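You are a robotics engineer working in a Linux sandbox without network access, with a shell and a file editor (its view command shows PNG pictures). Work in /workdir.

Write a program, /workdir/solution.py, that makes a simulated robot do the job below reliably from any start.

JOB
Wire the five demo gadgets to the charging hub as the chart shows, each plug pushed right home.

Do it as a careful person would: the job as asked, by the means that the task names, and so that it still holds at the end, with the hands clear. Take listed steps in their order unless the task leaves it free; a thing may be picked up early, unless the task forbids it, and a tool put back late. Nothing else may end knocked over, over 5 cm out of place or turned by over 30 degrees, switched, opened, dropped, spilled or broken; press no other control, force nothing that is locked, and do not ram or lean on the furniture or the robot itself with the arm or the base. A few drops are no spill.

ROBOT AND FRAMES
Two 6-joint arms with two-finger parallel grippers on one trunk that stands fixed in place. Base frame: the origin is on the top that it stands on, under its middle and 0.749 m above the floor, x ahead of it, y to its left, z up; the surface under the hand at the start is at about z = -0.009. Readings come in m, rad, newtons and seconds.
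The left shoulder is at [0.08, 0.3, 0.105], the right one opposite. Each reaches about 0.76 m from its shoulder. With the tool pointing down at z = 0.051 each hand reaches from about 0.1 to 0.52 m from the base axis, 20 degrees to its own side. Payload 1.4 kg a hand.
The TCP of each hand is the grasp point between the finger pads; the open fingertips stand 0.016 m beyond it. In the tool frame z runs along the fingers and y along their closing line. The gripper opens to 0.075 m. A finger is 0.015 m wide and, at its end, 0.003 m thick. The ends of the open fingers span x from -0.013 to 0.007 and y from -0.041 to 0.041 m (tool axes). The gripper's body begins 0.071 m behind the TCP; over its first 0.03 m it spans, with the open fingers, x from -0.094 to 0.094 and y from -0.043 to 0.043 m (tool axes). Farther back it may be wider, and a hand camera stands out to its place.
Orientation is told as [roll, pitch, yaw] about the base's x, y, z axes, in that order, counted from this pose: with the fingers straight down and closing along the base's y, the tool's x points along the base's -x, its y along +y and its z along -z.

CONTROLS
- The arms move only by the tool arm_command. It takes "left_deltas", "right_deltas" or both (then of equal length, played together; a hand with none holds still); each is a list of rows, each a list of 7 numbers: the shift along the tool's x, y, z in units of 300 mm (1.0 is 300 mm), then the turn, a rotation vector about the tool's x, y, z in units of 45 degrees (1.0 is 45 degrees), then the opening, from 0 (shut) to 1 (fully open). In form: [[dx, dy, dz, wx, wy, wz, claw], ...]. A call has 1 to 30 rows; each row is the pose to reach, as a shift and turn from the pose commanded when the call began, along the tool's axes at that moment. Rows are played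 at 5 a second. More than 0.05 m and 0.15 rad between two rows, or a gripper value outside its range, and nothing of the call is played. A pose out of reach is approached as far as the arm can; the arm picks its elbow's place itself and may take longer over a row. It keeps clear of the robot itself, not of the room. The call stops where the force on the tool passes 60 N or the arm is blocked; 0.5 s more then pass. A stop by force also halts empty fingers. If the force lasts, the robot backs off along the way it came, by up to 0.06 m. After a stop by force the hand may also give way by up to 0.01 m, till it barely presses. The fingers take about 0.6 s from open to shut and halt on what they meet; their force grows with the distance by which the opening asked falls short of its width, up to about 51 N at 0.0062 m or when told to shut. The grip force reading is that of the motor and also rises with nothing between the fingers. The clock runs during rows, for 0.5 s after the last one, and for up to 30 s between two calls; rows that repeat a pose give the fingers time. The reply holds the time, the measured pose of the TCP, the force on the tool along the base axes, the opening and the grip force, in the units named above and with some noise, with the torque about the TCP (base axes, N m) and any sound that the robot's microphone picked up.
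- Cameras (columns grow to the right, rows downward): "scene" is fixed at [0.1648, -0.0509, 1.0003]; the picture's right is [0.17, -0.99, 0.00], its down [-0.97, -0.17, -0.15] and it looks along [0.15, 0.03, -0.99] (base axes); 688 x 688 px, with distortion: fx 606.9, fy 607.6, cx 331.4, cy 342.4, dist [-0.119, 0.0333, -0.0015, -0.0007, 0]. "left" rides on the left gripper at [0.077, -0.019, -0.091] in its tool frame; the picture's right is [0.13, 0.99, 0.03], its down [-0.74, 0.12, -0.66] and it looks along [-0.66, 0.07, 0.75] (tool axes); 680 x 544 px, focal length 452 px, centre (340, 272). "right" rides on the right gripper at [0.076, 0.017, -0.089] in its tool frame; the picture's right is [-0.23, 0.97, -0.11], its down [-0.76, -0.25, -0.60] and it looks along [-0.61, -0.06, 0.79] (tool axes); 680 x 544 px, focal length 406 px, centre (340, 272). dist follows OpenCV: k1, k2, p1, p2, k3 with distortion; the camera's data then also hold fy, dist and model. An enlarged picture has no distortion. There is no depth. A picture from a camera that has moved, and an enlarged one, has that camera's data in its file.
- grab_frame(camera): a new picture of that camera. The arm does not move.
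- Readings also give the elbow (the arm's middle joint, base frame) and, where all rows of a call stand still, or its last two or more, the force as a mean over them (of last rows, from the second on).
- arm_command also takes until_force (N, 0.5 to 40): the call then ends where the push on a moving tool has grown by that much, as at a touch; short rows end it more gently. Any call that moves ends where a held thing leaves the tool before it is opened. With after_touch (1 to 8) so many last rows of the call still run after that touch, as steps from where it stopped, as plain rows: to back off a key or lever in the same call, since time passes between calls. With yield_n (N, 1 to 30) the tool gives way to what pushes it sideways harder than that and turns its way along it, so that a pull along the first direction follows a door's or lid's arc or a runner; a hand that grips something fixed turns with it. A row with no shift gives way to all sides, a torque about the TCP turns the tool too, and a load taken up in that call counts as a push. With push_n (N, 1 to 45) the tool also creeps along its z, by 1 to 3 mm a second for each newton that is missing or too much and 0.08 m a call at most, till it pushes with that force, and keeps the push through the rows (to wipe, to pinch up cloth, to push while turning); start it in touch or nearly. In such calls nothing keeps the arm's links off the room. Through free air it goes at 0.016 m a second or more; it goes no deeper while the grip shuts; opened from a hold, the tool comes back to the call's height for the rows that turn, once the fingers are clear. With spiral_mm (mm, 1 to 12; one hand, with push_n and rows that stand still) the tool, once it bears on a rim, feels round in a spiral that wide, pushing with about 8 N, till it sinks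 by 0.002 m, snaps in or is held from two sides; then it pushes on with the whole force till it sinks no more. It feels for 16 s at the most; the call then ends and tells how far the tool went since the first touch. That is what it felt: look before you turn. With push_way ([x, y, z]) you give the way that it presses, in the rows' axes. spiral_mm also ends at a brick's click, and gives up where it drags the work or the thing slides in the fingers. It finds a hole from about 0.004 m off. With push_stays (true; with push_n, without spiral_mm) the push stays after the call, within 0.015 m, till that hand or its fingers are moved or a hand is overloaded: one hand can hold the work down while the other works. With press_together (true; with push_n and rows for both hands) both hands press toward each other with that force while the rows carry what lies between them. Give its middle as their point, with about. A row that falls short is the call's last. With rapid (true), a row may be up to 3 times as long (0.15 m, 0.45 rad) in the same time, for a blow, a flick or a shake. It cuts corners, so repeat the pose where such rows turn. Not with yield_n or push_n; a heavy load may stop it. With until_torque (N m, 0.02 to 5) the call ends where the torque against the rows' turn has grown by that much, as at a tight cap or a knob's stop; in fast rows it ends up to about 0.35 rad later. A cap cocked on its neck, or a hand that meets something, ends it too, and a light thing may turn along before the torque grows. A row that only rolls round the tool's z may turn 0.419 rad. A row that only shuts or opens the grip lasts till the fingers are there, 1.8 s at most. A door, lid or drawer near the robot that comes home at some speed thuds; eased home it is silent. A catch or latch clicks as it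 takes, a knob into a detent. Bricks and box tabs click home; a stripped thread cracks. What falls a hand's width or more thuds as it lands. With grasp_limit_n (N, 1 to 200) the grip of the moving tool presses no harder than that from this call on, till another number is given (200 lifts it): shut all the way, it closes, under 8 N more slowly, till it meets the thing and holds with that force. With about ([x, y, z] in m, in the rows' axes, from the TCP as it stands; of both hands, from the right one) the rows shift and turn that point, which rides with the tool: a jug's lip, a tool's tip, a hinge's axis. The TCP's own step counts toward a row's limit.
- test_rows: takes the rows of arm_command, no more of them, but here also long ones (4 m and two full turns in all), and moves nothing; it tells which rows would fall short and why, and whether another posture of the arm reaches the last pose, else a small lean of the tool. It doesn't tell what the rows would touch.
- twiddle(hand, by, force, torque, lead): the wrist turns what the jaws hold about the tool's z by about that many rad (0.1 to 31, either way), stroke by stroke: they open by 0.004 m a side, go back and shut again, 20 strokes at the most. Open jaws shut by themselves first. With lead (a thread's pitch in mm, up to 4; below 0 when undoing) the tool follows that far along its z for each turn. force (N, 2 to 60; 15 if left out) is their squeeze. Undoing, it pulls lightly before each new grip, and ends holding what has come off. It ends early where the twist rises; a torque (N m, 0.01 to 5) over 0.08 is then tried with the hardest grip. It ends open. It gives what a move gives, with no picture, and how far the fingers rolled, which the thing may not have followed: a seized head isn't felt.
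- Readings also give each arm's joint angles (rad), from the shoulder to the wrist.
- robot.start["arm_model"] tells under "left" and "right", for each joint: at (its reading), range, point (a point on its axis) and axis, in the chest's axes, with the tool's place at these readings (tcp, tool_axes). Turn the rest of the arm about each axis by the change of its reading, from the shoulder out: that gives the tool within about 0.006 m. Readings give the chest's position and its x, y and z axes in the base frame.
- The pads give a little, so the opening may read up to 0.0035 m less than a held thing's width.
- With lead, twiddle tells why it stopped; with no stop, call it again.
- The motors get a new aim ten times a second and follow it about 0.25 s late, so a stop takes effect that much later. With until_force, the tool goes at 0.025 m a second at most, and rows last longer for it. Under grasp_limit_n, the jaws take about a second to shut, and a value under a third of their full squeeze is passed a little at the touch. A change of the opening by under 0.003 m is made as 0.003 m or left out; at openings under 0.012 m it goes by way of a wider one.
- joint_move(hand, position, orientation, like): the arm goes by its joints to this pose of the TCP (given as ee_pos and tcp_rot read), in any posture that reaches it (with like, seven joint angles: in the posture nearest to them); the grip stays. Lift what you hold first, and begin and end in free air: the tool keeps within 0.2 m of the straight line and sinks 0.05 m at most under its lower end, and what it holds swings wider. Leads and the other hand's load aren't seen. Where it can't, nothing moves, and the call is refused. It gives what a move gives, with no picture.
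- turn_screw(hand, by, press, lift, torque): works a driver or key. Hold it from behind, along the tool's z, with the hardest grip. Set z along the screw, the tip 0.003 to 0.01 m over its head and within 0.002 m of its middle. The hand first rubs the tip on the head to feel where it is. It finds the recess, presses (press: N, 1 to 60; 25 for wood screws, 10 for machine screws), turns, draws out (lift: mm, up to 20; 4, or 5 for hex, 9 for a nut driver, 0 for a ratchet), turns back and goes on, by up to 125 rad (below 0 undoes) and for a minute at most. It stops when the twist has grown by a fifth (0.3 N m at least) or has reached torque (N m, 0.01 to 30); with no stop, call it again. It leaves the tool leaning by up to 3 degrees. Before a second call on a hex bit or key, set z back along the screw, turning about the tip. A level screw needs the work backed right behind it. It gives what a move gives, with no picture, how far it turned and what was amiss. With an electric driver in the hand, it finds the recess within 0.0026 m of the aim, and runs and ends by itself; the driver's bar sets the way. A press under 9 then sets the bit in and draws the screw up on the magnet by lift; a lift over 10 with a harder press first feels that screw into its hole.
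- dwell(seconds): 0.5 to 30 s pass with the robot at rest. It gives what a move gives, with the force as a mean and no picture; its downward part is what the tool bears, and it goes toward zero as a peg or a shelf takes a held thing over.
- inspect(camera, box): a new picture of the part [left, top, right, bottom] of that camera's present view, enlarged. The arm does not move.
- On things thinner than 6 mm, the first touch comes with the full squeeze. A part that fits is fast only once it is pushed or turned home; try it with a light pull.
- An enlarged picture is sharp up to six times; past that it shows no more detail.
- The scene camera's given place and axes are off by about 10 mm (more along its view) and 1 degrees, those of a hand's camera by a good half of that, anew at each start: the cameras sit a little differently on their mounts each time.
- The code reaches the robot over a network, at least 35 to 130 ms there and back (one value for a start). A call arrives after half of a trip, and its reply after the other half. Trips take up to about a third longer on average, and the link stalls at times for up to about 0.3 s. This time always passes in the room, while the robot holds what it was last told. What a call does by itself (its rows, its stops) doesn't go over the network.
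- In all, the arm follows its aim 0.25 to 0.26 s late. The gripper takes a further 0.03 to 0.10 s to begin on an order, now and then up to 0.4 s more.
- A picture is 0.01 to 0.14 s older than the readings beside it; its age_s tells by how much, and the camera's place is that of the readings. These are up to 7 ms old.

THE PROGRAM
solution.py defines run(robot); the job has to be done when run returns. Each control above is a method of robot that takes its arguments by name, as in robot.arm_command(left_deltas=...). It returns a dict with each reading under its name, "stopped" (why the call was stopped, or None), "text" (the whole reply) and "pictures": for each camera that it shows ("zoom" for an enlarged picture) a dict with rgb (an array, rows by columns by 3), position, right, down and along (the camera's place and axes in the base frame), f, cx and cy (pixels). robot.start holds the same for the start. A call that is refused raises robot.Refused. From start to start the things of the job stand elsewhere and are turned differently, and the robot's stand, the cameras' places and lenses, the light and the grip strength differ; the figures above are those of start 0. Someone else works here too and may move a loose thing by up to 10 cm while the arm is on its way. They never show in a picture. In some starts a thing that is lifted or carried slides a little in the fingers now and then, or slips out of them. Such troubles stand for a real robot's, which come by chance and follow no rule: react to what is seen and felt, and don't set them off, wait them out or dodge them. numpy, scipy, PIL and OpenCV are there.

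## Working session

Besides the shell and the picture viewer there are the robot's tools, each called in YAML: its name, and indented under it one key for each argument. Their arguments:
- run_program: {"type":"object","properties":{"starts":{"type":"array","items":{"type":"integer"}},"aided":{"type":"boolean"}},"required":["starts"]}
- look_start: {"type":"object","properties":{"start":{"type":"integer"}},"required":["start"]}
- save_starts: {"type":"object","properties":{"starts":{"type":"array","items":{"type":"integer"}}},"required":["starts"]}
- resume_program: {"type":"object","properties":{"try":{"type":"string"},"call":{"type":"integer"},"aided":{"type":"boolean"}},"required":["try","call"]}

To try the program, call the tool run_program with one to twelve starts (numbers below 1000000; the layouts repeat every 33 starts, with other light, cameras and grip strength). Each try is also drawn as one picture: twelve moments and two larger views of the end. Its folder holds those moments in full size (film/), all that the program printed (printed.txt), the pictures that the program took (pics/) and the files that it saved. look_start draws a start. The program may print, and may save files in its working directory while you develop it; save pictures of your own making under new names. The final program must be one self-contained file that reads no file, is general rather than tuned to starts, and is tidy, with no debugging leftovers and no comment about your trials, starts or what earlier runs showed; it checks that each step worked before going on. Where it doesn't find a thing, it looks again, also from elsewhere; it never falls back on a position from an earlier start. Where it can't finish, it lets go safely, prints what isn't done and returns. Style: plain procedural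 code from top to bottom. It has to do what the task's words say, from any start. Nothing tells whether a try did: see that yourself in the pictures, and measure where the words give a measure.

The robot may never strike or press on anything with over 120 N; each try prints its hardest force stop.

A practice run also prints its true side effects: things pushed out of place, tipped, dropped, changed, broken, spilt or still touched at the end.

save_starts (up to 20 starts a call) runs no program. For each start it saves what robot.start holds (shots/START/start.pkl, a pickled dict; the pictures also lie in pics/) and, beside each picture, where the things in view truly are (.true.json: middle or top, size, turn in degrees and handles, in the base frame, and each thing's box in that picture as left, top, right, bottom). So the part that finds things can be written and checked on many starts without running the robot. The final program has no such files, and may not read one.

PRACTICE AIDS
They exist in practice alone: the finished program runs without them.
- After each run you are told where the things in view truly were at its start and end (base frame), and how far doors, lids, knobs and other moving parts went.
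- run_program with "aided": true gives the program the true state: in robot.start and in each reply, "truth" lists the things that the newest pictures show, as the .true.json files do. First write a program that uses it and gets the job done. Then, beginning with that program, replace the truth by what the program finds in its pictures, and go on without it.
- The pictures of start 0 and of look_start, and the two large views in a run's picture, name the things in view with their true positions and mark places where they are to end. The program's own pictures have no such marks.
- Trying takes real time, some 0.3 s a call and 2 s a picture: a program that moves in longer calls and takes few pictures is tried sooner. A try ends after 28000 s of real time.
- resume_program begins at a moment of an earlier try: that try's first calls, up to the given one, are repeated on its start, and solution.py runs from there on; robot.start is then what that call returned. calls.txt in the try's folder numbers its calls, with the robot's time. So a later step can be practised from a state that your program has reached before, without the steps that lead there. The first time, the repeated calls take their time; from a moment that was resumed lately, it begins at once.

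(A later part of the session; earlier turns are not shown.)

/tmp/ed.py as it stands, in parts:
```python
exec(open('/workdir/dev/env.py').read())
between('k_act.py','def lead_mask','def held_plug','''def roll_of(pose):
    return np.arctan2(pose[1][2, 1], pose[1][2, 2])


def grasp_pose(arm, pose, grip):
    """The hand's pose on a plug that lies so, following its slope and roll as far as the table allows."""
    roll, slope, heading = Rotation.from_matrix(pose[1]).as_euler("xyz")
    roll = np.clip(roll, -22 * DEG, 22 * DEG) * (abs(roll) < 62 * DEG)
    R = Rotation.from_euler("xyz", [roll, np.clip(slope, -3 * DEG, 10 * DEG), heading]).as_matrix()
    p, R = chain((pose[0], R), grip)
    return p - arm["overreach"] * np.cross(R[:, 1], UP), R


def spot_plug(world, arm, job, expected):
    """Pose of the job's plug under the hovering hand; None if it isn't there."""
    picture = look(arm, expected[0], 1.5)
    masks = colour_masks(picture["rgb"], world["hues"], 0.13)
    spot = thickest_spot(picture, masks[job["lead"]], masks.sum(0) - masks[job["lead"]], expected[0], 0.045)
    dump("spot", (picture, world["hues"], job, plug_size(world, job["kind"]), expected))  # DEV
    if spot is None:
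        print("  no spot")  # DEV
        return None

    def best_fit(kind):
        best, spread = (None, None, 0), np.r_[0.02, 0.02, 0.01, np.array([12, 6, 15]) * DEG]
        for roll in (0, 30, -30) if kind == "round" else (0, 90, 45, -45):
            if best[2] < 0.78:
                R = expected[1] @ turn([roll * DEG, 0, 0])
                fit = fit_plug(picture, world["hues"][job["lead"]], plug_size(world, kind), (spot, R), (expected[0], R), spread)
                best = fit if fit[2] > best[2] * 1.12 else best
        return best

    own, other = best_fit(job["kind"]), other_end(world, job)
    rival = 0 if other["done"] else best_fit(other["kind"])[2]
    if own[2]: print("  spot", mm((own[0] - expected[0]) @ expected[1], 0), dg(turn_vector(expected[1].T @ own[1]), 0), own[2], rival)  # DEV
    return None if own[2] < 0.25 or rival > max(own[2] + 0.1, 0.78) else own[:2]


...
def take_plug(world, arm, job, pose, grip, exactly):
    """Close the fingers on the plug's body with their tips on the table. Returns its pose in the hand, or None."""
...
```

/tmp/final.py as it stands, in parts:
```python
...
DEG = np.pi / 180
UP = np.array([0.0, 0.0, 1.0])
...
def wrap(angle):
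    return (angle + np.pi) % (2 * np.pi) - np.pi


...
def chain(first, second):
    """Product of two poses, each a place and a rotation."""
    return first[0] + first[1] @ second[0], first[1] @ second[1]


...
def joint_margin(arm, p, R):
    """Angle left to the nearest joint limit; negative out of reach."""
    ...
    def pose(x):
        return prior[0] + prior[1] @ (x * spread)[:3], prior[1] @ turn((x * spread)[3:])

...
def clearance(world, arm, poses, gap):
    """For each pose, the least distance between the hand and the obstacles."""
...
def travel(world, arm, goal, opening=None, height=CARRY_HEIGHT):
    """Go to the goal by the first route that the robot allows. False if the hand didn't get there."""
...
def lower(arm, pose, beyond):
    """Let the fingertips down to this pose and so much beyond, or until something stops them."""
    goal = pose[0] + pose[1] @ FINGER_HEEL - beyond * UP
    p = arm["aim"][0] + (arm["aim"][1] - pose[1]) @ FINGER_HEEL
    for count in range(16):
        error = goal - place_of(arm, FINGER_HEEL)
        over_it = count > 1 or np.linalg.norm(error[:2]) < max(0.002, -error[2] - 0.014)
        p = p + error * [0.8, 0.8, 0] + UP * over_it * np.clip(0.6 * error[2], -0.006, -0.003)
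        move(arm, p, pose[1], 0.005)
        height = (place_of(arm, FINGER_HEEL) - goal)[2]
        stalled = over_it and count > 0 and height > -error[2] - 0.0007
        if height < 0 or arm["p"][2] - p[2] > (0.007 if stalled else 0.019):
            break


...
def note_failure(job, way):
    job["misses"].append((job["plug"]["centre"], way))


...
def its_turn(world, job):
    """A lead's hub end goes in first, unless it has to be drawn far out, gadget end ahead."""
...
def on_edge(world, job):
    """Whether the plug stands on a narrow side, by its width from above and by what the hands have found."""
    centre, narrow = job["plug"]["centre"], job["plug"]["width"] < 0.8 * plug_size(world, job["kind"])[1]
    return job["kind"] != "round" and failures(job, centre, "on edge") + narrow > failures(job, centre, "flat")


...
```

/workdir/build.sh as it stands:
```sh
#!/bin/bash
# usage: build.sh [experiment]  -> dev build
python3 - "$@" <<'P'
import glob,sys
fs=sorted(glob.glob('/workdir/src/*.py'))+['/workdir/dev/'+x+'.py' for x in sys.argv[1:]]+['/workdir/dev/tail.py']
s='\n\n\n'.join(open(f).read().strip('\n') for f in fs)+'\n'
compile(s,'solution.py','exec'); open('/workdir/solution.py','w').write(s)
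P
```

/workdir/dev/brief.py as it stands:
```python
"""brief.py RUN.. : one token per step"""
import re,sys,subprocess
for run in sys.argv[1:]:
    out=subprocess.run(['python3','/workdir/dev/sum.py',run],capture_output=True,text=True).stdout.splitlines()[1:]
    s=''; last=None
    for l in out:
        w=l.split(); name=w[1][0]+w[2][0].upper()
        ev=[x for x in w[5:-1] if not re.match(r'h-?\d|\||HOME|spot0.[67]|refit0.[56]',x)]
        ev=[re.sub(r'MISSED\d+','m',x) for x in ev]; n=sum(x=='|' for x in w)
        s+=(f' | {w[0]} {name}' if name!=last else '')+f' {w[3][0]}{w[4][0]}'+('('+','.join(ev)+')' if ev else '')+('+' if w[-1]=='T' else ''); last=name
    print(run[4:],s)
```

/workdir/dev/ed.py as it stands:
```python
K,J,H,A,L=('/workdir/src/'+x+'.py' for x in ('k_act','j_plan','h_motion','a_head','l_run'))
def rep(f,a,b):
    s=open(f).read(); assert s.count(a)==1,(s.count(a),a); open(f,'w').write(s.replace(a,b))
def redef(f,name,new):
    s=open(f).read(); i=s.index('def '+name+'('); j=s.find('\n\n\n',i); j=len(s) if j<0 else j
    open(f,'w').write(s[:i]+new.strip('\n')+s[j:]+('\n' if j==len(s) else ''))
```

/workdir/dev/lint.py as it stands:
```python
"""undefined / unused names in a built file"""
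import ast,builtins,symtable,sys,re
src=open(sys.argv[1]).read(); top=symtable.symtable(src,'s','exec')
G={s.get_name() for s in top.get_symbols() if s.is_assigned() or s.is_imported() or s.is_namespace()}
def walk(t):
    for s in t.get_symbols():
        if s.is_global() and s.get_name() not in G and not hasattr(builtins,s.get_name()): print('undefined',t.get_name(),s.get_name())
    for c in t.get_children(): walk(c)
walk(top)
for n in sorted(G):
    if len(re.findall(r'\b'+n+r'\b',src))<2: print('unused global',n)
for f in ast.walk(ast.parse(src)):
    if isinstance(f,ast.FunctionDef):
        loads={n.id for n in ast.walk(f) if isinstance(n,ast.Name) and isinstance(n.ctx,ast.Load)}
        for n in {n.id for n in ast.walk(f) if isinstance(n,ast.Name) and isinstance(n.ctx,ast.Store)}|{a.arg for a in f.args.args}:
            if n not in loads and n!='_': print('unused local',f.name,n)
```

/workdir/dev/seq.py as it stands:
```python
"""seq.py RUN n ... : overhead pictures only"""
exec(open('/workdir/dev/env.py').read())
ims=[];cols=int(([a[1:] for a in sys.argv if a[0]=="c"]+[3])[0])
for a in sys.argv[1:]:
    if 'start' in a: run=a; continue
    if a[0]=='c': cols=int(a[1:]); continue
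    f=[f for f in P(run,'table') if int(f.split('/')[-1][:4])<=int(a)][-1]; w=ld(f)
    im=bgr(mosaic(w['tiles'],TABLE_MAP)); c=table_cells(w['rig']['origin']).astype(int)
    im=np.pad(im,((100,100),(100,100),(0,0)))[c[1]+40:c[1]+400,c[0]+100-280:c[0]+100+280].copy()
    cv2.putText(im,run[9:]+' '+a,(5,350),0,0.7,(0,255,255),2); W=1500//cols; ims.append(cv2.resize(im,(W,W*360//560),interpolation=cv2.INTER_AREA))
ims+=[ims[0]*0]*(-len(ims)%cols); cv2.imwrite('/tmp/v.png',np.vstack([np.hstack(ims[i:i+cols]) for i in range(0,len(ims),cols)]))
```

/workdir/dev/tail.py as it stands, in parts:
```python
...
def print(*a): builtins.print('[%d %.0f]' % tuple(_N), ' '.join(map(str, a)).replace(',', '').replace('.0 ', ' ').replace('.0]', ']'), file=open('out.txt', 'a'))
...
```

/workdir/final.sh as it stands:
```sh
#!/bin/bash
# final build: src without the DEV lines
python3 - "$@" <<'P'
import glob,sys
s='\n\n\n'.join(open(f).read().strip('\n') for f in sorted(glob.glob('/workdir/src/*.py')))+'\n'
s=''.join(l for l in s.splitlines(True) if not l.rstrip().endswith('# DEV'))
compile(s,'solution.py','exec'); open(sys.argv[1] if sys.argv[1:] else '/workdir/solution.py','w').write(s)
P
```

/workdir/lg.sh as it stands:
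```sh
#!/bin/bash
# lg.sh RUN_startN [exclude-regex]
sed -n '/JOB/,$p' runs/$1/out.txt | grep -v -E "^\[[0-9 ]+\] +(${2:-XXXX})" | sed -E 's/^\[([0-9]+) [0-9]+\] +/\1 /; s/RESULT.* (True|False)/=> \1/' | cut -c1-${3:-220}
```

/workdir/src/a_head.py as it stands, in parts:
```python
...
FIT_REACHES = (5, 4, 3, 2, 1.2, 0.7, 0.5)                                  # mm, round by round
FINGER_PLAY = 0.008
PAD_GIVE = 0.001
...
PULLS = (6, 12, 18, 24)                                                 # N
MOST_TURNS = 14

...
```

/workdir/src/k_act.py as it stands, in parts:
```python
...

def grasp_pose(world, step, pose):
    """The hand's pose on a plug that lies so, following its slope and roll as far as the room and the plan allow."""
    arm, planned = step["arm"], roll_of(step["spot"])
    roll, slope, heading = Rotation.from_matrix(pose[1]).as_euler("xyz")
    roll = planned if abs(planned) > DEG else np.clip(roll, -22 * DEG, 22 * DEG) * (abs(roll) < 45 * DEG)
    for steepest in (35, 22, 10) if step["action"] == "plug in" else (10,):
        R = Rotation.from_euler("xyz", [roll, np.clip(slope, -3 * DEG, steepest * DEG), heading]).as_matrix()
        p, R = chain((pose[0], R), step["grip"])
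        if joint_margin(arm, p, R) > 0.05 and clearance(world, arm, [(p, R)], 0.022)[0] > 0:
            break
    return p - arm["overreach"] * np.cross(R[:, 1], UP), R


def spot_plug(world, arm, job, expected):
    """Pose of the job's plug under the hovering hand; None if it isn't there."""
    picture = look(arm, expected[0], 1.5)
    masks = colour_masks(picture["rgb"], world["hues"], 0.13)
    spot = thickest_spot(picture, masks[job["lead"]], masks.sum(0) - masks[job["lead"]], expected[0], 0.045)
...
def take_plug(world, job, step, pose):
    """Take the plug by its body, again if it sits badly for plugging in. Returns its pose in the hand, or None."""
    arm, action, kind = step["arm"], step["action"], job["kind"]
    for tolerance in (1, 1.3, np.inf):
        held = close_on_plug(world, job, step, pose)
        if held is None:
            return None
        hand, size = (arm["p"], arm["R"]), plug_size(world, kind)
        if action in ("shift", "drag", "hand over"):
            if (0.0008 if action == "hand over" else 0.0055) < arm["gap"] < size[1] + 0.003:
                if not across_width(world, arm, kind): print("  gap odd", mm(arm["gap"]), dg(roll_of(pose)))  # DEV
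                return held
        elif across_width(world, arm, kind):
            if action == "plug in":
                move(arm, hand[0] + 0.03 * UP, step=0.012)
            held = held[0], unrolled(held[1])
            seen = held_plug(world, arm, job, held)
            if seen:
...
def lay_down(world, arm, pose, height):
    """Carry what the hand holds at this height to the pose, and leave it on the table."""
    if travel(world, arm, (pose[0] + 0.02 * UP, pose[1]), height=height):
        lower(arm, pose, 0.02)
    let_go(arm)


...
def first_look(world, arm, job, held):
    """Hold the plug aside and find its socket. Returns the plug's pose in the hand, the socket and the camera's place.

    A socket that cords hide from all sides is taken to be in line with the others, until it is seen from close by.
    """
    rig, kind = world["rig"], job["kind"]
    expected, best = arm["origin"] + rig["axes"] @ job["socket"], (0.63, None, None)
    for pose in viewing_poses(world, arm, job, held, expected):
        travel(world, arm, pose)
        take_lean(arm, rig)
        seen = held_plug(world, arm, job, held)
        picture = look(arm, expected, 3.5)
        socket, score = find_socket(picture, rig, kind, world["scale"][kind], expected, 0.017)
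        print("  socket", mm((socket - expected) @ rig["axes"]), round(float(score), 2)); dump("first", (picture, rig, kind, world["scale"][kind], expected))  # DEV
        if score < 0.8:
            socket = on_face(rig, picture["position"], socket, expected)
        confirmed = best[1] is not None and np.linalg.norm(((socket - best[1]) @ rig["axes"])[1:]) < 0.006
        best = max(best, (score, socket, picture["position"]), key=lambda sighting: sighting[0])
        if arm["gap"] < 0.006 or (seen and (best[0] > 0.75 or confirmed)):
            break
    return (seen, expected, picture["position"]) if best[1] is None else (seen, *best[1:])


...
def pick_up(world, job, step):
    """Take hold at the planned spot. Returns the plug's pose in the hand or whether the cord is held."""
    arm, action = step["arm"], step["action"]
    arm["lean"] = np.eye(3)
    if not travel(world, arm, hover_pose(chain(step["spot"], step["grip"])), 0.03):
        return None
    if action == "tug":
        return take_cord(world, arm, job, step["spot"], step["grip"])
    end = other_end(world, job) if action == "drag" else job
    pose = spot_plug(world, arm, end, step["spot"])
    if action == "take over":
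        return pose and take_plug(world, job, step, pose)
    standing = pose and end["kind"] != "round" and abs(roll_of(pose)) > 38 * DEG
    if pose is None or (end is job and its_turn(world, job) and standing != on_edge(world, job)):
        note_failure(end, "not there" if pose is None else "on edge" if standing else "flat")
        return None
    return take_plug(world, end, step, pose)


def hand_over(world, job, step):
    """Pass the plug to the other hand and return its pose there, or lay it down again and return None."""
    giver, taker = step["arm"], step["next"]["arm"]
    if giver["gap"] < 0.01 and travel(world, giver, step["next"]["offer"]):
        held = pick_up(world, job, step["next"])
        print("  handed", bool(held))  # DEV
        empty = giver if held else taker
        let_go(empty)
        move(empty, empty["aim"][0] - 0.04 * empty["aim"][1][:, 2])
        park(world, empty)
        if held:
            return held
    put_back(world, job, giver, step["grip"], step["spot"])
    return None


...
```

View /tmp/v.png

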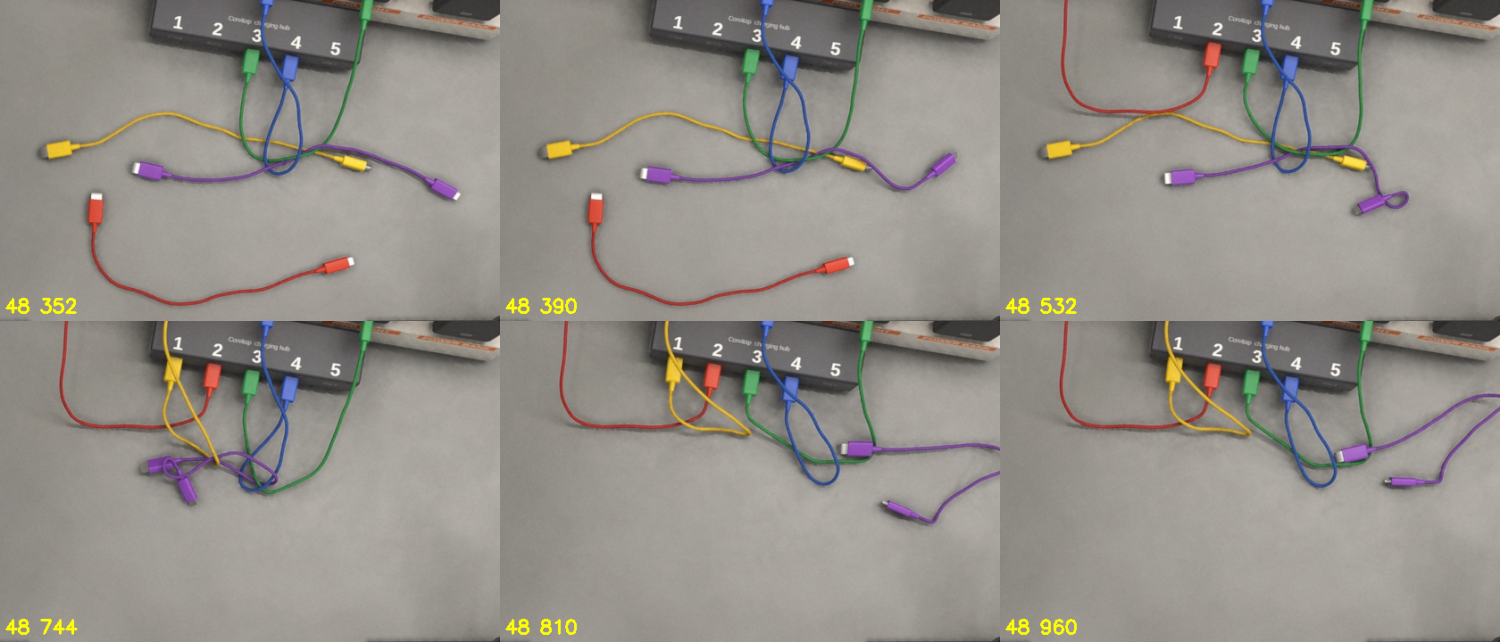

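```bash
cd /workdir && cat > dev/t19.py <<'E'
import re,glob,sys
for f in sorted(glob.glob('runs/0[345]*/out.txt')):
    if f[5:8]<sys.argv[1]: continue
    for blk in re.split(r'(?=^\[\d+ \d+\] JOB)',open(f).read(),flags=re.M)[1:]:
        h=re.match(r"\[(\d+) \d+\] JOB (\w+) (\w+) .*?\('([a-z ]+)' '(\w+)'",blk)
        s=re.search(r'spot \[.*?\] \[(-?\d+) ',blk)
        if not h or not s or h[3]=='round' or h[4] not in('plug in','hand over') or not 24<abs(int(s[1]))<70: continue
        ev=[]
        for l in blk.splitlines()[1:]:
            m=re.search(r'held \[(\S+) \S+ (\S+)\] \[(\S+) (\S+) .*gap (\S+)',l)
            if m: ev.append('r%.0f/t%.0f/z%.0f/g%s'%(float(m[3]),-float(m[4]),float(m[2]),m[5]))
            elif re.search(r'\] +gap|poor|handed',l): ev.append(l.split('] ',1)[1].strip().replace(' ','_'))
            elif 'push ' in l: ev.append(l.split('push ')[1].split()[0])
        if ev: print(f[5:-8].replace('start',''),h[1],h[2][0]+h[3][0],h[4][:4],'roll',s[1],*ev[:7],blk.split('RESULT')[-1].split('\n')[0].split()[-1][0])
E
python3 dev/t19.py 031; ./lg.sh 046_start45 'ORDER|lean' 150 | awk '($1>=383 && $1<534) || ($1>=698 && $1<906)' | sed 's/truth None //' | grep -v -E 'lower|=>|TIGHT|refit'
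```

```text
031_2 699 bs plug roll 27 r-5/t33/z-4/g12.5 r1/t42/z-5/g12.2 r1/t42/z-5/g12.2 missed r0/t40/z-5/g12.2 home T
031_21 483 ps plug roll 25 gap_0.0 F
031_31 219 bs plug roll 25 r-3/t44/z-4/g12 r-3/t44/z-4/g12 home T
032_7 625 bs plug roll 35 r-11/t43/z-5/g12.5 r-13/t44/z-5/g12.5 home T
035_2 603 bs plug roll 29 gap_edge F
035_20 536 ps plug roll 29 r-6/t42/z-7/g12.3 r-6/t42/z-6/g12.3 home T
035_24 862 bs plug roll 29 r-2/t43/z-4/g12 r-2/t43/z-4/g12 home T
035_24 1057 bl plug roll 28 r-2/t36/z-4/g14.1 r-3/t36/z-4/g14.1 r-2/t36/z-4/g14.1 home T
035_3 354 bs plug roll -32 r4/t43/z-4/g12 r4/t43/z-4/g12 home T
035_5 718 bs plug roll 36 r-13/t54/z-11/g12.2 r-20/t52/z-8/g12.6 r-4/t52/z-8/g12.6 F
035_5 986 rl plug roll -30 r5/t36/z-3/g14.4 r5/t36/z-4/g14.4 home T
038_32 6 rs plug roll -30 r16/t44/z-6/g12.4 r16/t44/z-6/g12.4 missed r18/t38/z-6/g12.4 home T
039_24 16 gl hand roll 66 gap_odd_3.1_66.4 r-0/t36/z-3/g14.1 handed_True r-1/t35/z-3/g14.1 r-1/t36/z-3/g14.1 r-1/t36/z-3/g14.1 r-1/t36/z-3/g14.1 T
040_38 318 bs plug roll -34 r8/t42/z-9/g12.5 r9/t42/z-8/g12.2 home T
040_38 432 yl plug roll -25 r3/t36/z-4/g14.4 r2/t36/z-5/g14.7 home T
043_65 90 rs plug roll 29 r-4/t42/z-6/g12.3 r-3/t42/z-6/g12.3 stuck r-2/t31/z-3/g12 r-2/t42/z-6/g12 missed missed T
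046_43 546 rs hand roll 67 gap_odd_9.8_67.2 r16/t43/z-3/g12 handed_True r19/t42/z-3/g12 home T
383 JOB red small turn 0 ([315 -177] -45 13 1.7) ('plug in' 'left' 0 [0 -43 0] None)
386 spot [-17 -7 18] [-54 1 1] 0.53 0
396 JOB red small turn 1 ([315 -177] -45 13 1.7) ('hand over' 'right' 0.87 [0 0 0] None)
399 spot [-1 -6 -6] [-6 -0 0] 0.9 0
407 JOB red small turn 2 ([315 -177] -45 13.1 1.7) ('plug in' 'left' 0.8 [0 -43 0] None)
410 spot [3 -6 7] [-1 -0 0] 0.89 0
418 gap 0.0
432 held [-10.6 -0.4 -6.6] [1.2 -43.6 -0.3] 0.46 gap 11.7 1.001
436 held [-12.3 0.4 -2.9] [10 -18.5 -2.1] 0.28 gap 11.5 1.001
437 socket [-7 -11.2 -0.8] 1.0
456 JOB red small turn 3 ([305 -111] -54 13.1 1.6) ('plug in' 'left' 0 [0 -43 0] None)
459 spot [2 -9 12] [-3 29 5] 0.68 0
471 held [-9 -0.6 -6.5] [-1.4 -42 -2.4] 0.29 gap 12 0.997
475 held poor 0.18
476 socket [37.2 -17.5 -10.4] 0.64
480 held [-5.2 -1.3 -7.3] [-16 -35.9 2.4] 0.35 gap 12 0.997
481 socket [-9.4 -11.8 -0.3] 1.0
484 sight [-3.5 1 -1.5] [-0.2 0.3 1.8] [0.1 0 0.4]
485 close [0 -0.9 -0.9] 0.56
491 poke [-0.8 0.8 -0.9] [-0.2 0.1 -1.4] [-0.6 -0.8 -1.2] [0.2 1 1] [0.2 0.8 0.9] [-0.6 -0.3 -1.3]
498 STOPPED ['(left hand): the arm was blocked; the commanded pose is now the measur'] [357 249 64]
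500 STOPPED ['(left hand): the arm was blocked; the commanded pose is now the measur'] [352 250 66]
502 push stuck (2 3 1.4 0.7) (2 0.7 0.3 -1.0) (19 4.3 1.5 1.5) (2 0.5 0.4 -1.1) (24 4.6 1.1 1.2) (2 1.1 -0.2 -0.9) (29 -15.4 0.3 -11.9) (2 0.6 0.7 -0.
504 pulled -6.3
509 held poor 0.19
510 socket [-8.8 -14.7 -0.9] 0.97
514 held [-1.9 -2.2 -7] [-27.4 -31.8 2.9] 0.29 gap 12 0.997
515 socket [-10.9 -14.1 -1.4] 1.0
698 JOB red small turn 4 ([344 -121] -110 13.6 1.66) ('shift' 'right' 1.39 [31 -0 177] ([272 -127] 136.0))
701 spot [-7 -6 1] [37 1 -0] 0.77 0
731 JOB red small turn 5 ([273 -128] -101 13 1.7) ('plug in' 'left' 0 [0 -43 0] None)
734 spot [9 -5 6] [18 -1 1] 0.66 0
748 held poor 0.12
749 around
752 around
758 held [-10.3 -0.6 -3.9] [-2.4 -29.8 3.1] 0.31 gap 11.7 0.994
759 socket [-7.8 -11.7 -0.3] 1.0
763 sight [-1.4 3 4.5] [-0.2 0.2 2.5] [-0 1.5 1.5] [0.1 0.5 0.2]
764 close [-0 -0.4 0.2] 0.58
767 poke [-0.7 -0.7 -0.6] [-0.5 -0.1 -0.6] [-0.6 -0.3 -0.5]
772 STOPPED ['(left hand): the arm was blocked; the commanded pose is now the measur'] [373 247 76]
774 STOPPED ['(left hand): the arm was blocked (hand on something outside); the comm'] [374 247 81]
776 STOPPED ['(left hand): the arm was blocked (hand on something outside); the comm'] [374 247 82]
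778 push stuck (2 3.3 -0.2 1.3) (2 0.6 -0.5 -0.5) (19 4.5 -0.5 1.8) (2 0.8 -0.6 -0.5) (24 0.8 -2.1 0.5) (2 1.7 -1.2 0.3) (29 2.2 -1.7 3.5) (2 3 -1.8 2
780 pulled 1.1
781 pulled -1.8
786 held poor 0.21
787 socket [-9.3 -11.7 -0.7] 1.0
791 held poor 0.22
792 socket [-10.4 -11.5 0.4] 1.0
796 held poor 0.21
797 socket [-8 -12.8 -0.3] 1.0
801 held poor 0.22
802 socket [-8 -12.7 -0.6] 1.0
822 JOB red small turn 6 ([225 -99] -67 12.2 1.67) ('plug in' 'left' 0 [0 -43 0] None)
825 spot [2 -4 14] [64 25 -10] 0.81 0
839 JOB red small turn 7 ([225 -99] -67 12.2 1.67) ('hand over' 'right' 1 [62 -0 169] None)
842 spot [-19 -4 2] [11 14 1] 0.7 0
850 JOB red small turn 8 ([225 -99] -67 12.2 1.66) ('plug in' 'left' 0.8 [0 -43 0] None)
853 spot [2 -3 14] [64 25 -10] 0.86 0
873 JOB red small turn 9 ([225 -99] -67 12.2 1.66) ('shift' 'left' 1.24 [0 -20 0] ([230 -65] -74.0))
876 spot [3 -4 13] [64 24 -9] 0.87 0
886 gap odd 7.6 65.8
```

```bash
cd /workdir && python3 dev/seq.py 046_start45 263 383 456 534 822 1029 c3; ./lg.sh 046_start45 'ORDER|lean|lower|TIGHT|refit' 150 | awk '$1>=1029' | sed 's/truth None //'; grep ORDER runs/046_start45/out.txt | sed -n 3,9p
```

```text
1029 JOB red small turn 10 ([235 -72] -39 9.1 1.54) ('hand over' 'right' 0.09 [0 0 0] None)
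1032 spot [-3 -5 3] [91 9 -8] 0.91 0
1044 gap odd 7.4 90.9
1049 spot [5 2 4] [3 7 2] 0.86 0
1060 held [-13.4 -0.3 -5.6] [1.5 -40.6 0.5] 0.35 gap 11.7 0.991
1060 handed True
1069 held [-13.2 -0.4 -5.7] [1.1 -40.2 1.6] 0.39 gap 11.7 0.991
1070 socket [-8.3 -12.1 0.1] 1.0
1073 sight [-0.8 1.1 -6.7] [0 1 -3.9] [0 -0 -1.1]
1074 close [0 0.1 0.7] 0.69
1076 poke [-0.2 -0.3 -0.7] [0.1 -0.5 0]
1081 heard: snap
1082 push home (2 4.5 -0.9 2.1) (2 2.4 -0.8 0.2) (19 5.7 -0.7 2.7) (2 2.5 -0.9 0.1) (24 9 -0.9 2.8) (2 6.4 -1.2 0.1) 
1085 => True
[156 163] ORDER yl -0.9 rl 1.7 gl 0.6 bl 1 ps 5.5
[186 198] ORDER yl -2.1 rl 0.7 gl 0.6 bl 5.5 ps 5.5
[224 245] ORDER yr -3.2 rl 0.7 gl 1.7 bl 3.9 ps 5.5
[263 295] ORDER rl 0 gl 0.1 bl 1 ps 5.5
[314 359] ORDER rs 2.1 gl -0.2 bl 2.8 ps 5.5
[341 393] ORDER rs 2.1 gl -2.5 bl 2.9 ps 5.5
[383 453] ORDER rs 1 gr 2.7 bl 2.9 ps 5.5
```

View /tmp/v.png

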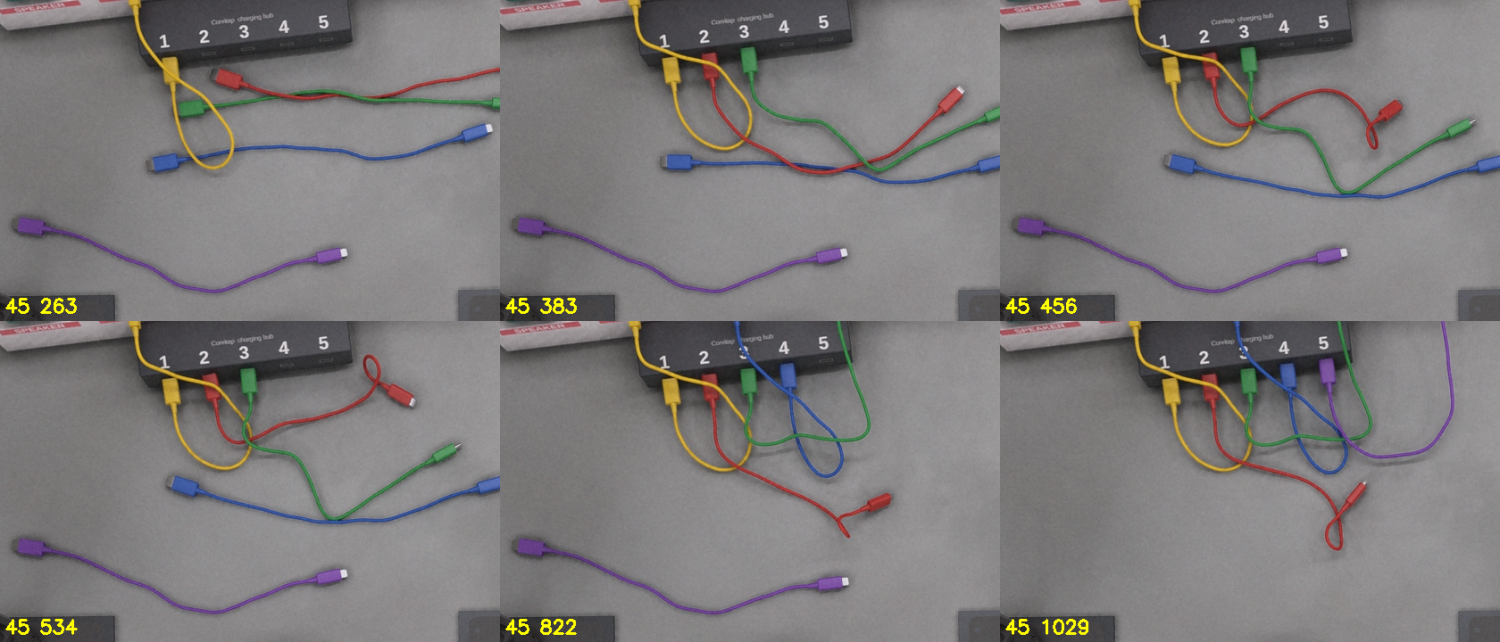

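```bash
cd /workdir && cat > /tmp/e.py <<'E'
exec(open('/workdir/dev/ed.py').read())
redef(K,'roll_of','''
def roll_of(pose):
    """How far a plug is rolled from lying on either broad side."""
    return wrap(2 * np.arctan2(pose[1][2, 1], pose[1][2, 2])) / 2
''')
redef(K,'grasp_pose','''
def grasp_pose(world, step, pose):
    """The hand's pose on a plug that lies so, following its slope and roll as far as the room and the plan allow."""
    arm, planned, roll = step["arm"], roll_of(step["spot"]), roll_of(pose)
    _, slope, heading = Rotation.from_matrix(pose[1]).as_euler("xyz")
    if step["action"] == "hand over":
        roll = np.clip(roll - np.copysign(90 * DEG, roll), -22 * DEG, 22 * DEG)
    else:
        most = np.clip(abs(roll) - 14 * DEG, 22 * DEG, 30 * DEG) * (abs(roll) < HALF_ROLLED[1])
        roll = np.clip(roll, -most, most)
    for share, steepest in itertools.product((1, 0.7, 0.3), (35, 22, 10) if step["action"] == "plug in" else (10,)):
        angles = planned if abs(planned) > DEG else share * roll, np.clip(slope, -3 * DEG, steepest * DEG), heading
        p, R = chain((pose[0], Rotation.from_euler("xyz", angles).as_matrix()), step["grip"])
        if joint_margin(arm, p, R) > 0.05 and clearance(world, arm, [(p, R)], 0.022)[0] > 0:
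            break
    return p - arm["overreach"] * np.cross(R[:, 1], UP), R
''')
rep(K,'''    """Pose of the job's plug under the hovering hand; None if it isn't there."""''','''    """Pose of the job's plug under the hovering hand and how well it fits; None if it isn't there."""''')
rep(K,'''    return None if own[2] < 0.25 or rival > max(own[2] + 0.1, 0.78) else own[:2]''','''    return None if own[2] < 0.25 or rival > max(own[2] + 0.1, 0.78) else (own[:2], own[2])''')
s=open(K).read(); i=s.index('    pose = spot_plug(world, arm, end, step["spot"])'); j=s.index('def hand_over(')
s=s[:i]+'''    pose, agreement = spot_plug(world, arm, end, step["spot"]) or (None, 0)
    if action == "take over":
        return pose and take_plug(world, job, step, pose)
    if pose is None:
        note_failure(end, "not there")
        return None
    if end is job and its_turn(world, job) and job["kind"] != "round" and agreement > 0.75:
        roll, standing = abs(roll_of(pose)), on_edge(world, job)
        if roll < HALF_ROLLED[0] if standing else roll > HALF_ROLLED[1]:
            note_failure(job, "flat" if standing else "on edge")
            return None
    return take_plug(world, end, step, pose)


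'''+s[j:]
open(K,'w').write(s)
rep(K,'''        if action in ("shift", "drag", "hand over"):
            if (0.0008''','''        if action == "hand over" and arm["gap"] > size[2] + 0.002:
            print("  gap flat")  # DEV
            note_failure(job, "flat")
            return None
        if action in ("shift", "drag", "hand over"):
            if (0.0008''')
rep(K,'''    if giver["gap"] < 0.01 and travel(''','''    if travel(''')
rep(A,'''MOST_TURNS = 14''','''MOST_TURNS = 24''')
rep(A,'''FINGER_PLAY = 0.008''','''HALF_ROLLED = np.array([35, 53]) * DEG             # between these, a plug can be taken as flat or as on edge
FINGER_PLAY = 0.008''')
E
python3 /tmp/e.py; grep -n 'roll_of' src/*.py | cut -c1-140; python3 - <<'E'
import re,glob,numpy as np
R=[]
for f in glob.glob('/workdir/runs/0[34]*/out.txt'):
    if f.split('/')[-2][:3] in('035','040','046'):
        for m in re.finditer(r' socket \[(\S+) (\S+) (\S+)\] (\S+)',open(f).read()):
            if float(m[4])>0.85: R.append(np.hypot(float(m[2]),float(m[3])))
print(len(R),np.percentile(R,[50,90,95,99,100]).round(1))
E
python3 dev/res.py 200 046_start40 505 046_start48 383; ./build.sh xres; for r in 046_start40:497,505 046_start48:374,383; do sed -n "${r#*:}p" runs/${r%:*}/calls.txt | tr '\n' ';'; echo; done
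```

```text
src/k_act.py:14:def roll_of(pose):
src/k_act.py:21:    arm, planned, roll = step["arm"], roll_of(step["spot"]), roll_of(pose)
src/k_act.py:148:                if not across_width(world, arm, kind): print("  gap odd", mm(arm["gap"]), dg(roll_of(pose)))  # DEV
src/k_act.py:401:        roll, standing = abs(roll_of(pose)), on_edge(world, job)
375 [ 2.2  4.7  6.5 12.3 14.7]
046_start40 call 504 t 623
046_start48 call 382 t 428
497 616.2 s arm_command;498 617.5 s arm_command;499 617.8 s test_rows;500 623.2 s arm_command;501 623.3 s inspect;502 623.5 s inspect;503 623.6 s inspect;504 623.8 s inspect;505 625.3 s test_rows;
374 419.4 s arm_command;375 420.6 s arm_command;376 422.0 s arm_command;377 422.2 s test_rows;378 428.4 s arm_command;379 428.4 s inspect;380 428.5 s inspect;381 428.5 s inspect;382 428.6 s inspect;383 429.5 s test_rows;
```

```bash
cd /workdir && sed -i 's/world\["scale"\]\[kind\], expected, 0.017)/world["scale"][kind], expected, 0.02)/' src/k_act.py && ./build.sh xres && grep -c 'expected, 0.02)' solution.py
```

```text
1
```

resume_program:
  try: "046_start40"
  call: 500

```text
start 40: the program ran to its end; ended at 833 s after 169 calls; force stops 0; side effects: none; picture: runs/047_start40/film.png
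truly, at the start (base frame, m): yellow lead middle [0.388, 0.108, -0.002]; yellow large plug middle [0.385, 0.247, -0.002], turned 63.0 degrees; yellow round plug middle [0.383, -0.055, 0.0], turned -164.0 degrees; red lead middle [0.164, -0.023, -0.004]; red large plug middle [0.131, 0.141, -0.002], turned 20.0 degrees; red small plug middle [0.232, -0.174, -0.002], turned -148.0 degrees; green lead middle [0.4, -0.062, -0.003]; green large plug middle [0.352, 0.102, -0.002], turned 16.0 degrees; green round plug middle [0.449, -0.229, 0.0], turned -164.0 degrees; blue lead middle [0.315, 0.023, -0.004]; blue large plug middle [0.27, 0.166, -0.002], turned 50.0 degrees; blue small plug middle [0.289, -0.139, -0.002], turned 175.0 degrees; purple lead middle [0.328, 0.005, -0.003]; purple large plug middle [0.226, 0.099, -0.002], turned 91.0 degrees; purple small plug middle [0.336, -0.155, -0.002], turned 165.0 degrees; camera module middle [0.483, -0.424, 0.009], turned -82.0 degrees
truly, at the end (base frame, m): yellow lead middle [0.32, 0.074, 0.03]; yellow large plug middle [0.379, 0.076, 0.013], turned -82.0 degrees; yellow round plug middle [0.434, 0.104, 0.061], turned -81.0 degrees; red lead middle [0.164, -0.023, -0.004]; red large plug middle [0.131, 0.141, -0.002], turned 20.0 degrees; red small plug middle [0.232, -0.174, -0.002], turned -148.0 degrees; green lead middle [0.342, -0.056, 0.031]; green large plug middle [0.391, -0.007, 0.013], turned -83.0 degrees; green round plug middle [0.464, -0.102, 0.061], turned -81.0 degrees; blue lead middle [0.358, -0.023, 0.027]; blue large plug middle [0.397, -0.049, 0.014], turned -82.0 degrees; blue small plug middle [0.451, 0.001, 0.06], turned 99.0 degrees; purple lead middle [0.377, -0.116, 0.045]; purple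 large plug middle [0.33, 0.033, 0.002], turned 29.0 degrees; purple small plug middle [0.481, -0.205, 0.06], turned -82.0 degrees; front cover middle [0.364, -0.456, 0.004], turned -84.0 degrees
```

resume_program:
  try: "046_start48"
  call: 378

```text
start 48: the program ran to its end; ended at 634 s after 189 calls; force stops 0; side effects: none; picture: runs/048_start48/film.png
truly, at the start (base frame, m): yellow lead middle [0.314, -0.006, -0.001]; yellow large plug middle [0.294, 0.155, 0.001], turned 11.0 degrees; yellow round plug middle [0.28, -0.17, 0.002], turned 165.0 degrees; red lead middle [0.144, 0.01, -0.001]; red large plug middle [0.225, 0.115, 0.001], turned -94.0 degrees; red small plug middle [0.163, -0.152, 0.001], turned -165.0 degrees; green lead middle [0.319, -0.09, 0.001]; green large plug middle [0.384, 0.065, 0.001], turned -20.0 degrees; green round plug middle [0.313, -0.252, 0.002], turned -163.0 degrees; blue lead middle [0.229, -0.119, -0.001]; blue large plug middle [0.284, 0.034, 0.001], turned -15.0 degrees; blue small plug middle [0.266, -0.256, 0.001], turned -140.0 degrees; purple lead middle [0.36, -0.118, -0.001]; purple large plug middle [0.405, 0.042, 0.001], turned -7.0 degrees; purple small plug middle [0.36, -0.264, 0.001], turned -142.0 degrees; camera module middle [0.346, -0.48, 0.011], turned -100.0 degrees
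truly, at the end (base frame, m): yellow lead middle [0.324, -0.055, 0.002]; yellow large plug middle [0.402, 0.029, 0.016], turned -100.0 degrees; yellow round plug middle [0.236, -0.143, 0.002], turned -156.0 degrees; red lead middle [0.144, 0.01, -0.001]; red large plug middle [0.225, 0.115, 0.001], turned -94.0 degrees; red small plug middle [0.163, -0.152, 0.001], turned -165.0 degrees; green lead middle [0.328, -0.113, 0.018]; green large plug middle [0.388, -0.056, 0.016], turned -100.0 degrees; green round plug middle [0.433, -0.17, 0.061], turned -98.0 degrees; blue lead middle [0.334, -0.088, 0.023]; blue large plug middle [0.38, -0.098, 0.016], turned -102.0 degrees; blue small plug middle [0.448, -0.067, 0.062], turned -99.0 degrees; purple lead middle [0.331, -0.173, 0.027]; purple large plug middle [0.373, -0.141, 0.016], turned -100.0 degrees; purple small plug middle [0.412, -0.271, 0.062], turned -100.0 degrees; front cover middle [0.219, -0.482, 0.006], turned -128.0 degrees
```

```bash
cd /workdir && for r in $(ls runs | tail -2); do python3 dev/brief.py $r; ./lg.sh $r 'lower|ORDER|lean|poke|sight|close' 120 | head -24; done
```

```text
start40  | 7 bS pl(m)+ | 65 pS sr pr(m)+ | 150 pL pr(spot0.52/0)
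7 JOB blue small turn 1 ([269 -185] -51 13 1.68) truth None ('plug in' 'left' 0 [0 -43 0] None)
10 spot [3 1 7] [43 -0 0] 0.88 0
13 refit [-0.7 0.6 1.8] [-0.2 0.3 0.1] 0.88
23 held [-9.8 -1.4 -4.1] [-12.3 -43.7 5.9] 0.48 gap 11.8 1.002
27 held [-9.7 -1.4 -4.2] [-12.8 -43.6 6.5] 0.56 gap 11.8 1.002
28 socket [-8.7 1 3.2] 1.0
39 push missed (2 4.1 3.3 1.0) (2 0.6 0 -0.4) 
45 held [-10 -1.4 -3.7] [-15.7 -41.5 6] 0.57 gap 11.8 1.002
46 socket [-8.6 0.7 3] 1.0
53 heard: snap
54 push home (2 5.9 2.6 1.0) (2 2.8 -0.4 -0.4) (19 11.8 4.5 2.2) (2 7.4 0.1 -0.4) 
57 => True
63 SEAT the hub end of lead 3 0.68654746 False
65 JOB purple small turn 0 ([324 -161] -95 12.7 1.66) truth None ('shift' 'right' 1.44 [0 0 180] ([354 -196] 130.0))
68 spot [-11 -5 -0] [5 -1 1] 0.91 0.84
71 refit [1.1 0.1 3.8] [-0.6 6.1 -0.8] 0.63
91 => False
98 JOB purple small turn 1 ([351 -197] -65 12.9 1.64) truth None ('plug in' 'right' 0.48 [0 -43 0] None)
101 spot [-2 -2 3] [-1 12 -1] 0.77 0.64
104 refit [0.2 -0.4 1.1] [0 0.4 -0.3] 0.84
112 held [-8.3 0.4 -6.5] [0.3 -43.1 -1.1] 0.5 gap 11.8 1.001
116 held [-8 0.2 -6.6] [0.3 -43.1 -0.9] 0.52 gap 11.8 1.001
117 socket [-12.3 2.7 -0.8] 1.0
124 push missed (2 3.1 -1.6 2.0) (2 0.8 -0.7 -0.0) 
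start48  | 7 pS pr+ | 67 pL pr+ | 106 yL pr+ | 156 yR sr
7 JOB purple small turn 1 ([272 -277] -51 12.6 1.66) truth None ('plug in' 'right' 0 [0 -43 0] None)
10 spot [2 -3 1] [39 -0 -0] 0.87 0.71
13 refit [-2.3 2 0.9] [0.5 0.2 -0] 0.86
23 held [-10.7 -1.8 -5.9] [-18.7 -42.9 7.8] 0.53 gap 12.3 0.998
33 refit [0.6 0.7 -0.2] [3.1 -0.2 -0.5] 0.89
43 held [-9.4 -1.6 -5.9] [-15.9 -43.1 6.8] 0.52 gap 12.3 0.998
47 held [-8.2 -1.9 -5.9] [-16.6 -43.1 7.2] 0.52 gap 12.3 0.998
48 socket [-9.1 2.9 -0.8] 1.0
56 heard: snap
57 push home (2 4.1 -0.2 1.6) (2 2.5 -0.4 -0.2) (19 8.5 0.4 2.3) (2 6.6 0.2 -0.1) 
60 => True
67 JOB purple large turn 1 ([261 -1] 89 16 1.67) truth None ('plug in' 'right' 0 [0 -36 0] None)
70 spot [5 3 -1] [1 -0 -1] 0.9 0
73 refit [-2.4 -1.2 2.3] [0.2 1.1 -0.3] 0.9
82 held [-5.2 0.1 -6.2] [-0.2 -35.7 0.2] 0.5 gap 15 1.0
86 held [-4.9 0.1 -6.3] [-0 -35.6 -0] 0.48 gap 15 1.0
87 socket [1.6 -2.6 -0.2] 0.86
95 heard: snap
96 push home (2 6.6 -0.7 1.5) (2 4.3 -0.1 -0.1) (19 12.7 -0.8 2.5) (2 9.1 -0.2 -0.5) 
99 => True
106 JOB yellow large turn 0 ([287 156] 100 17.3 1.71) truth None ('plug in' 'right' 0 [0 -36 0] None)
109 spot [4 3 1] [1 -1 0] 0.9 0.57
112 refit [-4.4 -0.3 1] [-0.2 1.2 -0.4] 0.9
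122 held [-7.7 0.1 -5.3] [0.2 -36.1 0.3] 0.49 gap 15 0.999
```

```bash
cd /workdir && ./lg.sh 046_start39 'ORDER|lean' 140 | awk '$1>=295 && $1<373' | sed 's/truth None //'; ./lg.sh 046_start45 'ORDER|lean' 140 | awk '($1>=573 && $1<625)' | sed 's/truth None //'; ls runs/046_start39 | awk '$1>"0295" && $1<"0373"' | tr '\n' ' '
```

```text
295 spot [4 -4 3] [-1 1 -1] 0.82 0
298 refit [-1.7 -0.9 2.6] [-0.3 0.8 0.1] 0.73
304 lower [0.5 2.2 14.8] [14.8 15.6 15 12.6 5.7 5.5] [0.2 -2.7 5.5] 8.2
305 gap 0.0
310 refit [0.3 -8.7 1.7] [0.6 -0.8 -3.5] 0.59
316 lower [3 1.1 15.3] [15.3 15.4 17.4 11.1 7.2 7] [0.3 -3.4 7] 9.4
317 gap 0.0
322 refit [0 0 0] [0 0 0] 0.0
324 => False
329 JOB blue small turn 3 ([200 -108] -65 12.6 1.61) ('plug in' 'left' 2.38 [0 -43 0] None)
332 spot [7 -6 3] [-1 0 -1] 0.89 0
335 refit [-2.8 0 3.5] [0.7 0.7 0] 0.78
340 lower [0.1 -1.3 13.5] [13.5 11 10.2 5.2 5.5] [0.7 -2.6 5.5] 8.5
341 gap 0.0
346 refit [5.5 -2.1 1.9] [-0.1 -0.6 -3.3] 0.55
351 lower [-2.9 1.2 17.2] [17.2 15.3 13.9 7.8 7.5] [1.5 -3 7.5] 10.2
352 gap 0.0
357 refit [1.7 -5.3 2.5] [2.1 -0.3 -3.2] 0.51
362 lower [0.7 0.4 18.8] [18.8 17.5 11.7 7.5 7] [0.9 -3.3 7] 10.4
363 gap 0.0
367 => False
573 JOB blue small turn 0 ([243 -228] -49 12.9 1.7) ('plug in' 'left' 0 [0 -43 0] None)
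576 spot [2 -3 11] [-1 1 0] 0.89 0
579 refit [-0 -1.7 1.2] [0 -0.1 -0.4] 0.8
587 lower [10.7 0.6 3.1] [3.1 3.5 3.5 2.2 1.3 0.8 0.5 -0.7] [0.9 -1.4 -0.7] -6.5
588 gap 0.0
593 refit [0 0 0] [0 0 0] 0.0
595 => False
597 PARK OFF [13.7 -3.5 -8.2]
601 JOB blue small turn 1 ([220 -238] -65 13 1.71) ('plug in' 'left' 0.8 [0 -43 0] None)
604 spot [2 -3 9] [-1 0 0] 0.89 0
607 refit [-0.7 -1.1 1.8] [-0.8 0.8 -0.1] 0.72
610 lower [1.9 1.6 17.6] [17.6 18 17.4] [0.4 -3 17.4] 9.8
611 gap 0.0
616 refit [-0.4 0.4 1.9] [-0.5 0.7 0.1] 0.88
623 lower [0.2 3.7 10.5] [10.5 13.5 12 9 3.7 0.5 -0.4] [-0.3 -0.7 -0.4] 9.4
0295_spot.pkl 0298_refit.pkl 0306_badgap.pkl 0310_refit.pkl 0318_badgap.pkl 0322_refit.pkl 0328_table.pkl 0332_spot.pkl 0335_refit.pkl 0342_badgap.pkl 0346_refit.pkl 0353_badgap.pkl 0357_refit.pkl 0364_badgap.pkl 0371_table.pkl 
```

```bash
cd /workdir && python3 dev/v.py 046_start39 298 306 342 c3 && cp /tmp/v.png /tmp/v1.png && python3 dev/v.py 046_start45 579 589 612 c3 && cat > dev/stack.py <<'E'
import cv2,numpy as np,sys
W=int(sys.argv[1]); ims=[cv2.imread(f) for f in sys.argv[2:]]
cv2.imwrite('/tmp/v.png',np.vstack([cv2.resize(x,(W,int(x.shape[0]*W/x.shape[1])),interpolation=cv2.INTER_AREA) for x in ims]))
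E
python3 dev/stack.py 1200 /tmp/v1.png /tmp/v.png
```

```text
(no output)
```

View /tmp/v.png

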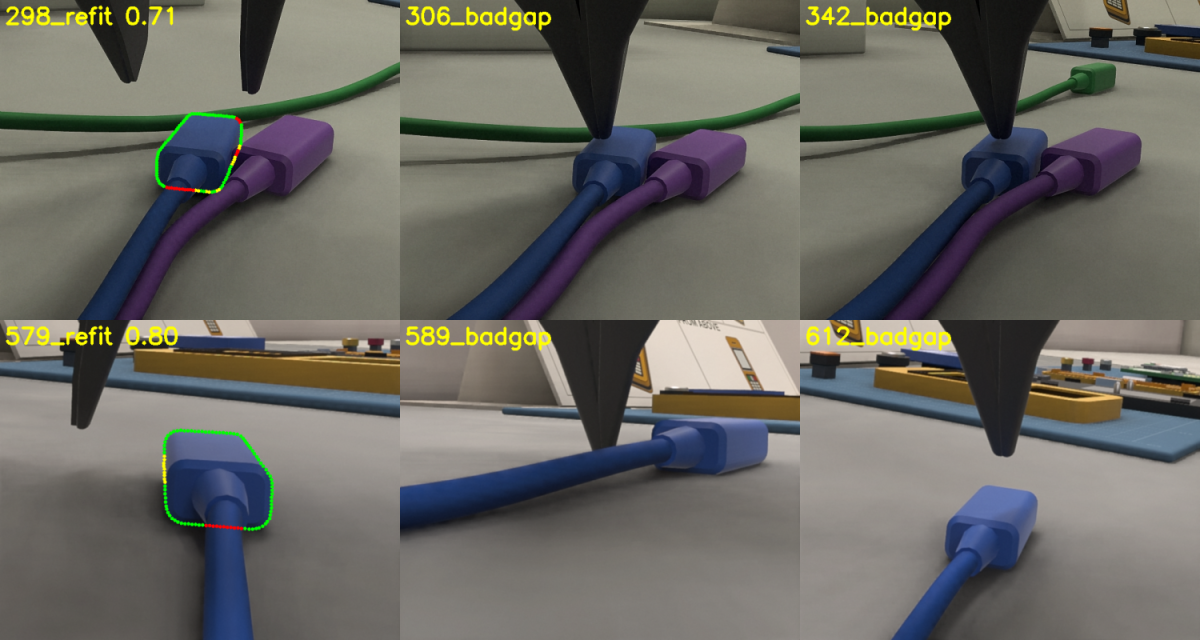

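```bash
cd /workdir && cat > /tmp/e.py <<'E'
exec(open('/workdir/dev/ed.py').read())
rep(H,'''stalled = over_it and count > 0 and height > -error[2] - 0.0007''','''stalled = over_it and count > 0 and beyond + 0.013 > height > -error[2] - 0.0007''')
E
python3 /tmp/e.py; ./final.sh /tmp/final.py; python3 dev/lint.py /tmp/final.py; awk 'length>120' /tmp/final.py | wc -l; ./build.sh; rm -rf dev/snap/049; cp -r src dev/snap/049; grep -c '_S = ' solution.py; find runs/035_* runs/040_* -maxdepth 1 -name '*.pkl' -delete
```

```text
0
0
```

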